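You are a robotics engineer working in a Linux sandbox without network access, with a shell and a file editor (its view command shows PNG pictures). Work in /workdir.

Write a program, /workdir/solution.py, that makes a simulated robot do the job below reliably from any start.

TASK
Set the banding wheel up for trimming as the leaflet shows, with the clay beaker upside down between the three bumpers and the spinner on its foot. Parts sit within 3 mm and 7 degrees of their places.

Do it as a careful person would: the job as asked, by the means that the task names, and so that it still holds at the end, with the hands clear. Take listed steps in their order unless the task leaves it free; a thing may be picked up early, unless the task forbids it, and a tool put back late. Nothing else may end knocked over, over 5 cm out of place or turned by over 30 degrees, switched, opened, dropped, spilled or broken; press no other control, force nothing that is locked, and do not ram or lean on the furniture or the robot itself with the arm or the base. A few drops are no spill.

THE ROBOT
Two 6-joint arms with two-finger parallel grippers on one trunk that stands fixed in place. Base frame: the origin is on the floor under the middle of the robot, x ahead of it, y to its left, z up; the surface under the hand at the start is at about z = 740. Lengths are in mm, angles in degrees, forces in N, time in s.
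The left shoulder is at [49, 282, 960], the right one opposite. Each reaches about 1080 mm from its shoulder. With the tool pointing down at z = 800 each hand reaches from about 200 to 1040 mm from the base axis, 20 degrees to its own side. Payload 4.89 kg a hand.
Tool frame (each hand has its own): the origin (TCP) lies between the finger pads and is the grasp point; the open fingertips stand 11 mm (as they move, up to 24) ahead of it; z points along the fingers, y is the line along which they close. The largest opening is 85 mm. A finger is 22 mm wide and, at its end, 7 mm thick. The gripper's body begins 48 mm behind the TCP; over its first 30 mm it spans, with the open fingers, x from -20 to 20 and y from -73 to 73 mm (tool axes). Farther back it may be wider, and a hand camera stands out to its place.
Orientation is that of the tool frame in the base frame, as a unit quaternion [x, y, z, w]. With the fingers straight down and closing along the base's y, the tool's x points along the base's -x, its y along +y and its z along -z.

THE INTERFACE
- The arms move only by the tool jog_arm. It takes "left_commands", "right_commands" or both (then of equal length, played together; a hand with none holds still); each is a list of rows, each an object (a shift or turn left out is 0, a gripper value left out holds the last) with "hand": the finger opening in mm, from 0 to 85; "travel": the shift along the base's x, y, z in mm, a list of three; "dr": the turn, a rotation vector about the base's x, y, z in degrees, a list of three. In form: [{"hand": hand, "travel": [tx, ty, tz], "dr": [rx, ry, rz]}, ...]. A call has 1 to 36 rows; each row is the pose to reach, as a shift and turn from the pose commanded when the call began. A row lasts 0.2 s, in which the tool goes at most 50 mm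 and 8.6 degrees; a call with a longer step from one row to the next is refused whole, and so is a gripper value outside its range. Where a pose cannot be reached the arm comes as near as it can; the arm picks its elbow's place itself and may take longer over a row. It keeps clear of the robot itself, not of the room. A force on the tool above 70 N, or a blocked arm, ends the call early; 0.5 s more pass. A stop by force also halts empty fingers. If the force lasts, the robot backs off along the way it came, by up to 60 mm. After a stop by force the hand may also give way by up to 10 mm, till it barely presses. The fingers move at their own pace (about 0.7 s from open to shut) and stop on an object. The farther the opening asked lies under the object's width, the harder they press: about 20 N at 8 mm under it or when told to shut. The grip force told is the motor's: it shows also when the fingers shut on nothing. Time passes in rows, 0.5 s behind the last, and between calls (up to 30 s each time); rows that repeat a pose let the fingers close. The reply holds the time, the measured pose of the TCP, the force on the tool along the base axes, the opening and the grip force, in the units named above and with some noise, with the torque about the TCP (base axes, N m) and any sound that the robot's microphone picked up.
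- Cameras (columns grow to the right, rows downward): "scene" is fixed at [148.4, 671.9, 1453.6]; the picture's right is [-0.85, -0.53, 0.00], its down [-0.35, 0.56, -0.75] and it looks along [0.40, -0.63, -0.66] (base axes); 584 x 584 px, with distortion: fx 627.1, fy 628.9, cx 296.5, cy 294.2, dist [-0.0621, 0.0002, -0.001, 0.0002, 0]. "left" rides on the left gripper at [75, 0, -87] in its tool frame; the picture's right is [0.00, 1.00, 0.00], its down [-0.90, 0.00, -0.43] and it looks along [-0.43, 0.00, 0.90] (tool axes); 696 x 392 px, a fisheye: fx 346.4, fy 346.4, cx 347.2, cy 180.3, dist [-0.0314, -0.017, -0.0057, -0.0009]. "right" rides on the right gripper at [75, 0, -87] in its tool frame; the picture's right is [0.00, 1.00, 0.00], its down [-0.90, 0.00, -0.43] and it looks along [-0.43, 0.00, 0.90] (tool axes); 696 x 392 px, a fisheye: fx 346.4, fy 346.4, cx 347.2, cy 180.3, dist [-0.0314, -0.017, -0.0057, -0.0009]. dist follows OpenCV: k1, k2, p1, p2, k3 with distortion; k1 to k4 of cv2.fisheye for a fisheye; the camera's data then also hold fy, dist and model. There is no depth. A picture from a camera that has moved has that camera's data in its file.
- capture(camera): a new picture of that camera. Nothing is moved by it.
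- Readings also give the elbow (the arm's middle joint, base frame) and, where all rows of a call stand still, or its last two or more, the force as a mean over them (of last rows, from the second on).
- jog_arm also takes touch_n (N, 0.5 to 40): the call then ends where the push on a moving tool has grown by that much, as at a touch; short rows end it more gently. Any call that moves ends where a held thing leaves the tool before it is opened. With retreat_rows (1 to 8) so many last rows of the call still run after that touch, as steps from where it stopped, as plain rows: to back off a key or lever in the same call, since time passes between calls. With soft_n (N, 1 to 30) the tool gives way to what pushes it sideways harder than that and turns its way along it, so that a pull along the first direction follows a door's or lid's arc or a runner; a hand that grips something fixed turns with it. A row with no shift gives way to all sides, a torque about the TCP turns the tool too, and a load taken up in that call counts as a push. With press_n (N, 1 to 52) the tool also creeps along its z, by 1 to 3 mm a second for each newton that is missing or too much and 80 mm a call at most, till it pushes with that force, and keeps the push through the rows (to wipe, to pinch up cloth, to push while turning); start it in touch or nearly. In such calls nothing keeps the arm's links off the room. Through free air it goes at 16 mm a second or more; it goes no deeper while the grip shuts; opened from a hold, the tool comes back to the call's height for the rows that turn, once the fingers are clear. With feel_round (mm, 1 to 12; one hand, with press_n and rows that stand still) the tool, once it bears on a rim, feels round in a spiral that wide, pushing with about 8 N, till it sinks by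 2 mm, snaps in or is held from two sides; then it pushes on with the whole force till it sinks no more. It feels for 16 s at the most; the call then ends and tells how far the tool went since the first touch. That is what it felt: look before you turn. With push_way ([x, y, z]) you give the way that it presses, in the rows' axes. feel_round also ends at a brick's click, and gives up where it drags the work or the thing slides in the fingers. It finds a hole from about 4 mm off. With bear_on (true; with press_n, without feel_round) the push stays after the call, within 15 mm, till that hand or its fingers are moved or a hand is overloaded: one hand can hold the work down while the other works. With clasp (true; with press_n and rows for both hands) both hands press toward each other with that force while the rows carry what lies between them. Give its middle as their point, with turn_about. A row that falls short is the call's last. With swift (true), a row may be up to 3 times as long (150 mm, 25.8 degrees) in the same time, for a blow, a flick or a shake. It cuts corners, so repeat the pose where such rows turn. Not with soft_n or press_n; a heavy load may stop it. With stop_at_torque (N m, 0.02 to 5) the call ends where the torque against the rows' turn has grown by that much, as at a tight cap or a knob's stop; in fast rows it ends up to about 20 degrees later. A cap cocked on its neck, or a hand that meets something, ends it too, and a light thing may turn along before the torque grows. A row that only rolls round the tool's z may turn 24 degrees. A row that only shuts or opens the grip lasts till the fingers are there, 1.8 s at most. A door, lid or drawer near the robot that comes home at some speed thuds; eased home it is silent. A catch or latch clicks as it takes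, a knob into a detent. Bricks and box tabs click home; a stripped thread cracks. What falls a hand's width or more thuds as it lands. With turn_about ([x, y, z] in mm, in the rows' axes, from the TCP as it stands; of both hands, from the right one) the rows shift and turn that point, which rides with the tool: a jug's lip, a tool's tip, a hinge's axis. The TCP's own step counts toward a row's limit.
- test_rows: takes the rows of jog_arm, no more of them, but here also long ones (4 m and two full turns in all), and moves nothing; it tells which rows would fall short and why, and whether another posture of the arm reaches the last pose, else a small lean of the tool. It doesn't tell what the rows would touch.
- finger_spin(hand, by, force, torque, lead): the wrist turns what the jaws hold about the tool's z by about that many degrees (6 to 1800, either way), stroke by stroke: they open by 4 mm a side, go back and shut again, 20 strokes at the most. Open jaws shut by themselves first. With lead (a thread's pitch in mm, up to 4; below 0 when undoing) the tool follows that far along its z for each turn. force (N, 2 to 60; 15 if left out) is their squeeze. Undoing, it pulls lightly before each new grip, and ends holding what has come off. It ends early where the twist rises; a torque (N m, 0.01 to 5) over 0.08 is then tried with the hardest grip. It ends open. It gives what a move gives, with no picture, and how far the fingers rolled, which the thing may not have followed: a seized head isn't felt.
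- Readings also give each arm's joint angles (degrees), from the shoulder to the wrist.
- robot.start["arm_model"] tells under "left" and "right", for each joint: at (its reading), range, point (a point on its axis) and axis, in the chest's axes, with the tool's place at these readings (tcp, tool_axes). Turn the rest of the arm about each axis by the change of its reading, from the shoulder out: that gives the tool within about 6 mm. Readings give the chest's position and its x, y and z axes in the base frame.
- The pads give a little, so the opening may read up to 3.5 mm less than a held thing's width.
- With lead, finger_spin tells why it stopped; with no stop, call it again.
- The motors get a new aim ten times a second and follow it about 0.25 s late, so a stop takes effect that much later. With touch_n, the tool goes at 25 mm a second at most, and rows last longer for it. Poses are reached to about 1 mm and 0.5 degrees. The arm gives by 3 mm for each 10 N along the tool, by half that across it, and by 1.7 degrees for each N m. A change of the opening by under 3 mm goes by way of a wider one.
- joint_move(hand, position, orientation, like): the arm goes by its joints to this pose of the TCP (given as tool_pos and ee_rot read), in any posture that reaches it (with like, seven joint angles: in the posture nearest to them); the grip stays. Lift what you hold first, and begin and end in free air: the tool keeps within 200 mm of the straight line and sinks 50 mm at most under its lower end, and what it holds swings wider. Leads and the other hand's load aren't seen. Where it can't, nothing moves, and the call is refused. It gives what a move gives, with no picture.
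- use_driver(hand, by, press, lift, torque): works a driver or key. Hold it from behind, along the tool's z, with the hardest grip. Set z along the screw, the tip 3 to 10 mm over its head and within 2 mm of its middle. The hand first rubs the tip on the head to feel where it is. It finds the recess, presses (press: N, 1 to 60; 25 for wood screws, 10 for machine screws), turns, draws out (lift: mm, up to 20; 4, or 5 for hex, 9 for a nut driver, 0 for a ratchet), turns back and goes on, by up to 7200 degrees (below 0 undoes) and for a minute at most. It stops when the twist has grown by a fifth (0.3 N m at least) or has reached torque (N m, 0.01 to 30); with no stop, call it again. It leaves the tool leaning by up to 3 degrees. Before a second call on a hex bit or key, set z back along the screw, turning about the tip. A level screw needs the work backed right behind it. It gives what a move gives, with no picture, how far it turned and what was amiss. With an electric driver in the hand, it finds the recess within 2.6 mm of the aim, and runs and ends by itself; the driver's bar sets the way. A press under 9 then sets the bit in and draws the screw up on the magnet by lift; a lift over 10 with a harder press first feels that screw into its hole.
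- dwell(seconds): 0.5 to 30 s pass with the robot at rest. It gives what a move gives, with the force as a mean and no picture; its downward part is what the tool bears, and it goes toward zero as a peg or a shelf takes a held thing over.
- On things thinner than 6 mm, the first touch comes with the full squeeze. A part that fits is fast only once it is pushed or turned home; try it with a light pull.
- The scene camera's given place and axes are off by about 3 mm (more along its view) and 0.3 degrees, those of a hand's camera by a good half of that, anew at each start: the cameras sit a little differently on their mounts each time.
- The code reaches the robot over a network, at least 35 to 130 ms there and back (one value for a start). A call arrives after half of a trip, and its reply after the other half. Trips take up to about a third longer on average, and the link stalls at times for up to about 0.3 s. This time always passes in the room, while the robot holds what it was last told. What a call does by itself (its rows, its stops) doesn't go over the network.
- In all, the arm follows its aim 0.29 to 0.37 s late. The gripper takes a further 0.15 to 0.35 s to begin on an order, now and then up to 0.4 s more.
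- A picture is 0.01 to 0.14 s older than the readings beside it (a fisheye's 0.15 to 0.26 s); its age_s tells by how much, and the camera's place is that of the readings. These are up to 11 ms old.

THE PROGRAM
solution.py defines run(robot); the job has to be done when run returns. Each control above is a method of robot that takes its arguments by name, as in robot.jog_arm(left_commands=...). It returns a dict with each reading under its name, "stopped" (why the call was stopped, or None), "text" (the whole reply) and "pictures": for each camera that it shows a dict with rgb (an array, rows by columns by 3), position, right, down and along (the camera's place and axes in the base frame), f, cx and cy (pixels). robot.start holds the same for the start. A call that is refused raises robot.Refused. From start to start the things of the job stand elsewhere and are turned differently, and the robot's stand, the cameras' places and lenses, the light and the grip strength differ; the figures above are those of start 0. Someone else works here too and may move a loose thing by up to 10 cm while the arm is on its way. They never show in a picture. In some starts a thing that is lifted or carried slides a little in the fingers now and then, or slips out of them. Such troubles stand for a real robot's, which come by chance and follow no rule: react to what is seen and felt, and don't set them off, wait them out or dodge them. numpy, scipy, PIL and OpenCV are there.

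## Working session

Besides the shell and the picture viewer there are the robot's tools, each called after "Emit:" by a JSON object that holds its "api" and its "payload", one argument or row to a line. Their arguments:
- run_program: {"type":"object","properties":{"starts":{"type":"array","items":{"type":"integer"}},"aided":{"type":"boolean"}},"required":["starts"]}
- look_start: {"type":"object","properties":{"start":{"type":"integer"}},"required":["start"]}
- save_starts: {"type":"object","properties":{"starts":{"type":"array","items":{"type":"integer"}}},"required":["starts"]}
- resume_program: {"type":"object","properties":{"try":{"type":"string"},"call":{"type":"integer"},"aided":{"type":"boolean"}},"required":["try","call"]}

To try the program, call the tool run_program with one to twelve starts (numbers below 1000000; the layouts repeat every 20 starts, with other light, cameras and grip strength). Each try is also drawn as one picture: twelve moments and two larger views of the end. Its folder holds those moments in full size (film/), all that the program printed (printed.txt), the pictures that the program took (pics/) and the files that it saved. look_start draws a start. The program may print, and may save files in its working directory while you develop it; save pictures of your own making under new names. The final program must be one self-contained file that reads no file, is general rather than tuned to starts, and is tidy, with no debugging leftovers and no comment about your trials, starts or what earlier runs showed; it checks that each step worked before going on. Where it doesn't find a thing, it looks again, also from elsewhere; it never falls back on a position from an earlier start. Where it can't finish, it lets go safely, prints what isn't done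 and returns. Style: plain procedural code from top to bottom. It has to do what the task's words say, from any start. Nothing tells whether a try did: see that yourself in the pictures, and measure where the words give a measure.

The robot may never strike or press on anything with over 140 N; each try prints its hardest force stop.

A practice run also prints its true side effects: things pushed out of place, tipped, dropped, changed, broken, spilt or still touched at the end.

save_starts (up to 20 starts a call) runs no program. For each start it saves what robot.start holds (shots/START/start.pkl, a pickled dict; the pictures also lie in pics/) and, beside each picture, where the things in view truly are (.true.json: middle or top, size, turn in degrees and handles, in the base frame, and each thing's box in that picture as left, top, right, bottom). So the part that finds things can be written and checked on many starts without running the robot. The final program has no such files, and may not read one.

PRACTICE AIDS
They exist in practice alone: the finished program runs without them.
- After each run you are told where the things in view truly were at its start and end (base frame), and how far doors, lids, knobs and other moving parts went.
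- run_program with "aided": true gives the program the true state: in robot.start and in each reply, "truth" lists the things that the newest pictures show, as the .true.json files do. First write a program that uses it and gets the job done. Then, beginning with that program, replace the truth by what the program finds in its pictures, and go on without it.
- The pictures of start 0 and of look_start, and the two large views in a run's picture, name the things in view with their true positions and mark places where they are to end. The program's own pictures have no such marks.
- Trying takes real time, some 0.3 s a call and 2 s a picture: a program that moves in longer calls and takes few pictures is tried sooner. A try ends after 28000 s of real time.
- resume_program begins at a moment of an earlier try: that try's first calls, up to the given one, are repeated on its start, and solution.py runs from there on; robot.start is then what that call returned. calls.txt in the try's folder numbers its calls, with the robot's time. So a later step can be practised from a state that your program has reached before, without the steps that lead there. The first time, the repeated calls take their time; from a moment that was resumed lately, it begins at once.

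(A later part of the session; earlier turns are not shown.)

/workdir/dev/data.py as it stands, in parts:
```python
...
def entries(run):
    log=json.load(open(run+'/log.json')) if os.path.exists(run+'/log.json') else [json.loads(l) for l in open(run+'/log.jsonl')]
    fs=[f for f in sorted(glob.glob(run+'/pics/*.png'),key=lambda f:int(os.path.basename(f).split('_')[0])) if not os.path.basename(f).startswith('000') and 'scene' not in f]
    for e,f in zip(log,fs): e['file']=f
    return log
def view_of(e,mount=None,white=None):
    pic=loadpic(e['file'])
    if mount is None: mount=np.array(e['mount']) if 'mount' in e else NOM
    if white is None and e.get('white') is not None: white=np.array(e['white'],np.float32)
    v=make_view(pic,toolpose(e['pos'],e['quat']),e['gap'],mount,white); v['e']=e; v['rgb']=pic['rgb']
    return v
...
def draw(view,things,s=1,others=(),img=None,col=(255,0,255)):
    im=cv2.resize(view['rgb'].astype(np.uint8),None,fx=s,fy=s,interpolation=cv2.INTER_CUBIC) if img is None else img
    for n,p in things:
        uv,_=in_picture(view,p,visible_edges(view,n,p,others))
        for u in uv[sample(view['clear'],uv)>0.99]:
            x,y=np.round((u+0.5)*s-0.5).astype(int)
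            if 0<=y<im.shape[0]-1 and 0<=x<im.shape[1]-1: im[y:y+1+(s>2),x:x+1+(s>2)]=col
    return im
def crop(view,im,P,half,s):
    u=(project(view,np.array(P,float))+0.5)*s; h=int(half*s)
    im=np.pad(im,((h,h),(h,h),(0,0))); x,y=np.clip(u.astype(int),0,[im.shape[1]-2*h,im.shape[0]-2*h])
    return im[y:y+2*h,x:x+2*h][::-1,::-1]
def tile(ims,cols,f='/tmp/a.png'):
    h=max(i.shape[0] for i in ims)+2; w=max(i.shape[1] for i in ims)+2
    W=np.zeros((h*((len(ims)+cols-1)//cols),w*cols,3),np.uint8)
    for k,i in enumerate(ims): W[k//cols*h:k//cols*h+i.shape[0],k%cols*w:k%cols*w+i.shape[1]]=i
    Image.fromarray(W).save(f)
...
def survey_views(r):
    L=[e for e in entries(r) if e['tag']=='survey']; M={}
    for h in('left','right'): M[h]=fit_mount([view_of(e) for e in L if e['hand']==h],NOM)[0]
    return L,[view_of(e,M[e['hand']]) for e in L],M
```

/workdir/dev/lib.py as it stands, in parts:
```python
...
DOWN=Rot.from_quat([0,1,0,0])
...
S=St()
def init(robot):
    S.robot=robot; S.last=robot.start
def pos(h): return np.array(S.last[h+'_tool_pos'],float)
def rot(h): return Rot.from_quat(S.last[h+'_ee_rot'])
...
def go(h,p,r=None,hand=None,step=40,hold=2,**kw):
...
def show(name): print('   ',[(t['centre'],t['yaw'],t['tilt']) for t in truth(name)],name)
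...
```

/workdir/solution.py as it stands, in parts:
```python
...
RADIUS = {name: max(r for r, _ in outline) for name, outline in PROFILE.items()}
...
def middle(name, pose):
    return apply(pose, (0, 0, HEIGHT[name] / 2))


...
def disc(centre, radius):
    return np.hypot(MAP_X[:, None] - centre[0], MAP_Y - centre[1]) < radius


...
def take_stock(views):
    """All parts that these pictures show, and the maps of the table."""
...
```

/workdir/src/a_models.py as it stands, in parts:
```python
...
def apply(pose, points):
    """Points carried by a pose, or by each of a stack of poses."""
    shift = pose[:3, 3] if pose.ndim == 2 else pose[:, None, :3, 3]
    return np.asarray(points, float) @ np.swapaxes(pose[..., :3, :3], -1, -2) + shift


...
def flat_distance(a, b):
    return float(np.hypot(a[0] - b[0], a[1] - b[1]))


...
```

```bash
cd /workdir; head -62 runs/012_start4/trace.txt | cut -c1-200; python3 - <<'E'
import json
for l in open('/workdir/runs/012_start0/log.jsonl'): e=json.loads(l); print(e['pos'],e['quat'])
E
```

```text
   0.0  survey 
  32.2   travel left [330.0, 5.0, 1050.0] roll 45 lean 0
  54.0   travel left [520.0, 5.0, 1050.0] roll 30 lean 0
  56.6   travel left [740.0, 5.0, 1050.0] roll 22 lean 0
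  59.1   travel left [740.0, 235.0, 1050.0] roll 4 lean 0
  62.0   travel left [520.0, 235.0, 1050.0] roll 6 lean 0
  64.5   travel left [330.0, 235.0, 1050.0] roll 9 lean 0
  69.2   travel right [330.0, -95.0, 1050.0] roll -34 lean 0
  72.9   travel right [520.0, -95.0, 1050.0] roll -22 lean 0
  75.4   travel right [740.0, -95.0, 1050.0] roll -15 lean 0
  78.0   travel right [740.0, -325.0, 1050.0] roll 4 lean 0
  80.7   travel right [520.0, -325.0, 1050.0] roll 5 lean 0
  83.3   travel right [330.0, -325.0, 1050.0] roll 9 lean 0
  87.6  survey: 
      stand@[689.5, -48.2, 781.6] t0 s0.77 ERR[-0.5, -0.2, 0.6] T0
      pan@[632.2, 179.0, 768.3] t0 s0.76 ERR[-0.8, -1.0, 0.3] T0
      head@[578.6, -237.5, 756.0] t0 s0.84 ERR[-0.4, 0.5, 0.0] T0 dyaw0.4
      bat@[624.7, -482.5, 763.0] t0 s0.89 ERR[-0.3, 0.5, 0.0] T0 dyaw-0.1
      beaker@[575.1, 360.2, 773.0] t0 s0.53 ERR[-2.9, -4.8, 0.0] T0
      spinner@[688.1, 359.3, 747.0] t0 s0.69 ERR[-0.9, 0.3, 0.0] T0
      bumper@[904.0, 319.5, 748.0] t0 s0.96 ERR[-1.0, -0.5, 0.0] T0
      bumper@[849.3, 379.5, 748.0] t0 s0.95 ERR[-0.7, -0.5, 0.0] T0
      bumper@[846.2, 8.1, 748.0] t0 s0.90 ERR[-0.8, 0.1, 0.0] T0
      pin@[826.5, -201.6, 758.5] t0 s0.93 ERR[-0.5, 0.4, 0.5] T0
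      pin@[826.8, -131.8, 758.5] t0 s0.92 ERR[-0.2, 0.2, 0.5] T0
      pin@[826.7, -166.8, 758.5] t0 s0.91 ERR[-0.3, 0.2, 0.5] T0
      post@[826.2, 85.4, 761.5] t0 s0.91 ERR[-0.8, -0.6, 0.5] T0
      post@[715.1, -172.3, 761.5] t0 s0.89 ERR[-0.9, -0.3, 0.5] T0
      post@[844.0, -29.6, 761.5] t0 s0.85 ERR[-1.0, 0.4, 0.5] T0
      bearing@[822.7, -386.3, 746.0] t0 s0.83 ERR[-0.3, -0.3, 0.0] T0
  87.6  fit_part ======== pan cpu 59
  87.6   inspect stand@[689.5, -48.2, 781.6] t0 s0.77 ERR[-0.5, -0.2, 0.6] T0
  87.6    travel right [681.0, -44.0, 950.0] roll -46 lean 0
 121.6    travel right [686.0, -56.0, 950.0] roll 46 lean 0
 125.8    spot: #25 True stand@[690.0, -48.1, 781.6] t0 s0.71 ERR[0.0, -0.1, 0.6] T0
 125.8   inspect: stand@[690.0, -48.1, 781.6] t0 s0.71 ERR[0.0, -0.1, 0.6] T0
 125.8   rated_grasps: head [(0.1, 'r', 0), (1.7, 'r', 5)]
 125.8   rated_grasps: head [(0.1, 'r', 0), (1.7, 'r', 5)]
 125.8   rated_grasps: bumper [(6.0, 'l', 38), (6.4, 'l', 36)]
 125.8   rated_grasps: bumper [(7.3, 'l', 32), (10.3, 'r', 10)]
 125.8   rated_grasps: pin [(164.7, 'r', 44), (175.6, 'l', 44)]
 125.8   rated_grasps: pin [(164.7, 'r', 44), (175.6, 'l', 44)]
 125.8   rated_grasps: post [(0.2, 'r', 2), (0.3, 'r', 0)]
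 125.8   rated_grasps: post [(10.8, 'r', 14), (12.8, 'r', 12)]
 125.8   rated_grasps: post [(6.4, 'r', 36), (6.5, 'r', 38)]
 125.8   rated_grasps: post [(15.1, 'r', 36), (15.2, 'r', 8)]
 125.8   travel left [698.0, -52.0, 895.0] roll 0 lean 0
 125.8    travel right [430.0, -520.0, 1050.0] roll 32 lean 0
 136.2   confirm: #26 True stand@[689.7, -47.9, 781.6] t0 s0.71 ERR[-0.3, 0.1, 0.6] T0
 136.2   pick pan@[632.2, 179.0, 768.3] t0 s0.76 ERR[-0.8, -1.0, 0.3] T0
 136.2    rated_grasps: pan [(0.1, 'l', 23), (0.3, 'l', 0)]
 136.2    travel left [632.0, 179.0, 833.0] roll -5 lean 0
 139.5    confirm: #27 True pan@[633.4, 179.3, 768.3] t0 s0.64 ERR[0.4, -0.7, 0.3] T0
 143.3    move: touch=6 -> False at [632.7, 179.1, 774.0] foot  F[-0.6, 0.1, 0.3] gap 62.5 
 143.3    confirm: #28 True pan@[633.7, 179.3, 768.3] t0 s0.54 ERR[0.7, -0.7, 0.3] T0
 146.6    align: [0.18, -0.48, -0.67] aim [633.67, 179.29, 753.23]
 150.4    track: #29 pan@[633.6, 179.4, 791.8] t0 s0.61 ERR[-0.4, 0.4, -0.2] T0 in hand [-0.07, -0.01, 33.86] axis [0.1, 0.1] gap 42.4
 150.4   pick: pan@[633.6, 179.4, 791.8] t0 s0.61 ERR[-0.4, 0.4, -0.2] T0
 150.4   insert 
 150.4    travel left [690.0, -48.0, 873.0] roll -3 lean 0
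 154.2    track: #30 pan@[689.1, -47.4, 868.4] t1 s0.88 ERR[0.1, -0.4, 0.4] T0 in hand [-0.22, -0.02, 33.77] axis [0.5, 0.1] gap 42.4
 160.2    align: [-0.65, -0.17, -0.33] aim [689.74, -47.89, 826.0]
[376.6, -181.5, 1050.5] [0.0, 1.0, 0.0, 0.0]
[592.7, -180.8, 1044.8] [0.0, 1.0, 0.0, 0.0]
[789.3, -177.8, 1053.6] [0.0, 1.0, 0.0, 0.0]
[793.5, -445.3, 1050.8] [0.0, 1.0, 0.0, 0.0]
[587.3, -446.0, 1051.2] [0.0, 1.0, 0.0, 0.001]
```

```bash
cd /workdir; cat > dev/show.py <<'E'
# usage: show.py RUN n[:name,name] ...  -> pictures with the program's next-known poses drawn in
from data import *
run='/workdir/runs/'+sys.argv[1]; L=entries(run); ims=[]
s=float(os.environ.get('S',1)); half=int(os.environ.get('H',0))
for a in sys.argv[2:]:
    n,_,names=a.partition(':'); n=int(n); e=L[n]; v=view_of(e); P=L[min(n+1,len(L)-1)]['parts'] if not os.environ.get('PRE') else e['parts']
    th=[(p[0],np.array(p[1])) for p in P]
    if 'held' in e: th[e['held']]=(th[e['held']][0],v['tool']@np.array((L[n+1] if n+1<len(L) and 'held' in L[n+1] and not os.environ.get('PRE') else e)['heldpose']))
    im=cv2.resize(v['rgb'],None,fx=s,fy=s,interpolation=cv2.INTER_CUBIC)
    for i,(nm,p) in enumerate(th):
        if nm in names.split(','): draw(v,[(nm,p)],s,[t for j,t in enumerate(th) if j!=i and flat_distance(t[1][:3,3],p[:3,3])<120],im)
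    ims.append(crop(v,im,apply(v['tool'],(0,0,30)),half,s) if half else im[::-1,::-1])
tile(ims,int(os.environ.get('C',2)))
E
grep -n "False stand" runs/012_start4/trace.txt | head -3
```

```text
80: 195.1    confirm: #35 False stand@[689.7, -47.9, 781.6] t0 s0.71 ERR[-0.3, 0.1, 0.6] T0
102: 220.4    confirm: #41 False stand@[689.7, -47.9, 781.6] t0 s0.71 ERR[-0.3, 0.1, 0.6] T0
124: 246.6    confirm: #47 False stand@[689.7, -47.9, 781.6] t0 s0.71 ERR[-0.3, 0.1, 0.6] T0
```

```bash
cd /workdir; sed -n 63,84p runs/012_start4/trace.txt | cut -c1-200; cd dev; cat > t.py <<'E'
from data import *
L,V,M=survey_views('/workdir/runs/012_start4')
parts,maps=take_stock(V[:12]); print([(p['name'],round(p['score'],2)) for p in parts])
im=np.zeros(maps['bare'].shape+(3,),np.uint8); im[maps['bare']]=200; im[maps['board']]=(200,120,0); im[maps['tall']]=(200,0,0)
for q in parts: im[disc(middle(q['name'],q['pose']),RADIUS[q['name']])]=(0,80,255)
E=entries('/workdir/runs/012_start4'); v=view_of(E[35]); P=[(p[0],np.array(p[1])) for p in E[35]['parts']]
tile([im[::-1,::-1],draw(v,P[:1],1,P[1:2])[::-1,::-1],V[2]['rgb'][::-1,::-1],V[8]['rgb'][::-1,::-1]],2)
E
python3 t.py; cd ..; cp dev/lib.py solution.py; cat >> solution.py <<'E'
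def run(robot):
    init(robot); h='right'
    go(h,[600,-300,900],DOWN); go(h,[600,-300,900],DOWN)
    def t(tag,rows,**k):
        p=pos(h); r=rot(h); S.last=robot.jog_arm(right_commands=[{'travel':x} for x in rows],**k)
        return '%s/%.2f'%((pos(h)-p-rows[-1]).round(1).tolist(),np.degrees((rot(h)*r.inv()).magnitude()))
    for tag,rows,k in (('zero',[[0,0,0]]*2,{}),('.4x',[[.4,0,0]]*2,{}),('.4y',[[0,-.4,0]]*2,{}),('1y',[[0,1,0]]*2,{}),('3z',[[0,0,-3]]*2,{}),('12zt',[[0,0,-2.5*i] for i in (1,2,3,4,5,5,5)],{'touch_n':4}),('20z',[[0,0,20]]*3,{})):
        print(tag,*[t(tag,rows,**k) for i in range(6)])
E
```

```text
 167.9    move: touch=4 -> True at [690.7, -47.8, 794.2] foot [690.49, -47.82, 760.43] F[0.1, 0.2, -1.6] gap 42.4 stopped in row 12 (left hand): the force on the tool changed
 167.9    let_go 
 172.1   confirm: #31 True pan@[690.4, -47.6, 788.3] t0 s0.73 ERR[0.4, 0.4, 0.3] T0
 172.1  fit_part ======== bearing cpu 62
 172.1   pick bearing@[822.7, -386.3, 746.0] t0 s0.83 ERR[-0.3, -0.3, 0.0] T0
 172.1    rated_grasps: bearing [(4.2, 'r', 46), (4.2, 'r', 0)]
 172.1    travel right [823.0, -386.0, 791.0] roll -7 lean 0
 172.1     travel left [430.0, 520.0, 1050.0] roll -32 lean 0
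 181.8    confirm: #32 True bearing@[823.0, -386.0, 746.0] t0 s0.58 ERR[0.0, -0.0, 0.0] T0
 184.1    move: touch=6 -> False at [823.7, -385.3, 765.3] foot  F[-0.9, -0.3, 0.7] gap 50.1 
 184.1    confirm: #33 True bearing@[823.3, -386.0, 746.0] t0 s0.56 ERR[0.3, -0.0, 0.0] T0
 186.4    align: [0.23, -0.2, 0.13] aim [823.27, -386.0, 746.53]
 189.8    track: #34 bearing@[823.1, -386.0, 769.7] t1 s0.70 ERR[0.1, -0.0, -0.3] T0 in hand [-0.42, -0.0, 26.44] axis [-0.9, 0.1] gap 31.8
 189.8   pick: bearing@[823.1, -386.0, 769.7] t1 s0.70 ERR[0.1, -0.0, -0.3] T0
 189.8   insert 
 189.8    travel right [689.0, -48.0, 865.0] roll -5 lean 1
 195.1    track: #35 bearing@[689.4, -48.2, 845.1] t1 s0.77 ERR[0.4, -0.2, 0.1] T0 in hand [-0.41, -0.1, 26.45] axis [-1.1, 0.1] gap 31.8
 195.1    confirm: #35 False stand@[689.7, -47.9, 781.6] t0 s0.71 ERR[-0.3, 0.1, 0.6] T0
 195.1    !! insert RuntimeError('the stand is not where it was')
 195.1  recover 
 197.6   set_down 
 197.6    travel right [519.0, -20.0, 791.0] roll -4 lean 1
[('stand', 0.76), ('pan', 0.75), ('head', 0.86), ('bat', 0.88), ('beaker', 0.79), ('spinner', 0.78), ('bumper', 0.93), ('bumper', 0.93), ('bumper', 0.91), ('post', 0.9), ('post', 0.87), ('post', 0.68), ('bearing', 0.75)]
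```

Emit:
{"api": "run_program", "payload": {
  "starts": [4],
  "aided": true
}}

```text
start 4: the program ran to its end; ended at 56 s after 44 calls; force stops 0; side effects: none; picture: runs/013_start4/film.png
truly, at the start (base frame, mm): wheel stand middle [690.0, -48.0, 781.0], turned -43.0 degrees; splash pan middle [633.0, 180.0, 768.0], turned -96.0 degrees; thrust bearing middle [823.0, -386.0, 746.0], turned -85.0 degrees; banding wheel head middle [579.0, -238.0, 756.0], turned -89.0 degrees; wheel bat middle [625.0, -483.0, 763.0], turned -75.0 degrees; bat pin middle [827.0, -132.0, 758.0], turned -90.0 degrees; centring post middle [827.0, 86.0, 761.0], turned 111.0 degrees; rubber bumper middle [847.0, 8.0, 748.0], turned -90.0 degrees; bat pin middle [827.0, -167.0, 758.0], turned -90.0 degrees; centring post middle [845.0, -30.0, 761.0], turned -74.0 degrees; rubber bumper middle [905.0, 320.0, 748.0], turned -15.0 degrees; bat pin middle [827.0, -202.0, 758.0], turned -90.0 degrees; centring post middle [716.0, -172.0, 761.0], turned -125.0 degrees; rubber bumper middle [850.0, 380.0, 748.0], turned -107.0 degrees; clay beaker middle [578.0, 365.0, 773.0], turned -102.0 degrees; trimming spinner middle [689.0, 359.0, 747.0], turned -62.0 degrees
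truly, at the end (base frame, mm): wheel stand middle [690.0, -48.0, 781.0], turned -43.0 degrees; splash pan middle [633.0, 180.0, 768.0], turned -96.0 degrees; thrust bearing middle [823.0, -386.0, 746.0], turned -85.0 degrees; banding wheel head middle [579.0, -238.0, 756.0], turned -89.0 degrees; wheel bat middle [625.0, -483.0, 763.0], turned -75.0 degrees; bat pin middle [827.0, -132.0, 758.0], turned -90.0 degrees; centring post middle [827.0, 86.0, 761.0], turned 111.0 degrees; rubber bumper middle [847.0, 8.0, 748.0], turned -90.0 degrees; bat pin middle [827.0, -167.0, 758.0], turned -90.0 degrees; centring post middle [845.0, -30.0, 761.0], turned -74.0 degrees; rubber bumper middle [905.0, 320.0, 748.0], turned -15.0 degrees; bat pin middle [827.0, -202.0, 758.0], turned -90.0 degrees; centring post middle [716.0, -172.0, 761.0], turned -125.0 degrees; rubber bumper middle [850.0, 380.0, 748.0], turned -107.0 degrees; clay beaker middle [578.0, 365.0, 773.0], turned -102.0 degrees; trimming spinner middle [689.0, 359.0, 747.0], turned -62.0 degrees
zero [0.0, -0.1, 0.1]/0.00 [0.0, 0.0, 0.0]/0.00 [0.0, 0.0, 0.0]/0.00 [0.0, 0.0, 0.0]/0.00 [0.0, 0.0, 0.0]/0.00 [0.0, 0.0, 0.0]/0.00
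.4x [0.2, -0.9, 0.0]/0.00 [0.4, 0.5, 0.0]/0.00 [-0.4, 0.0, 0.0]/0.00 [0.9, -0.2, 0.1]/0.00 [-0.4, 0.0, 0.0]/0.00 [0.5, 0.6, -0.1]/0.00
.4y [-0.1, 0.4, 0.0]/0.00 [-0.2, -0.9, 0.0]/0.00 [0.0, 0.4, 0.0]/0.00 [0.6, -0.3, 0.0]/0.00 [-0.1, 0.5, 0.1]/0.00 [0.0, 0.4, 0.0]/0.00
1y [0.0, -1.0, 0.0]/0.00 [-0.8, -0.3, 0.9]/0.00 [0.5, 0.4, -0.9]/0.00 [-0.7, -0.2, 0.1]/0.00 [0.7, 0.5, 0.0]/0.00 [0.0, -1.0, 0.0]/0.00
3z [-0.1, 1.2, -0.1]/0.00 [0.0, -0.1, 0.2]/0.00 [0.0, 0.0, -0.2]/0.00 [-0.1, 0.0, -0.1]/0.00 [0.2, 0.1, 0.1]/0.00 [-0.3, 0.0, 0.0]/0.00
12zt [0.1, -0.1, 0.2]/0.00 [0.1, -0.1, 0.3]/0.00 [0.4, -0.1, -0.2]/0.00 [0.2, 0.2, -0.2]/0.00 [-0.9, -0.8, 0.3]/0.00 [0.3, 0.3, 0.0]/0.00
20z [0.9, 0.6, 0.3]/0.00 [-0.4, -0.3, 0.7]/0.00 [0.1, -0.1, -0.8]/0.00 [0.4, 0.5, 0.6]/0.00 [-0.5, -0.1, -0.6]/0.00 [0.1, 0.2, -0.5]/0.00
```

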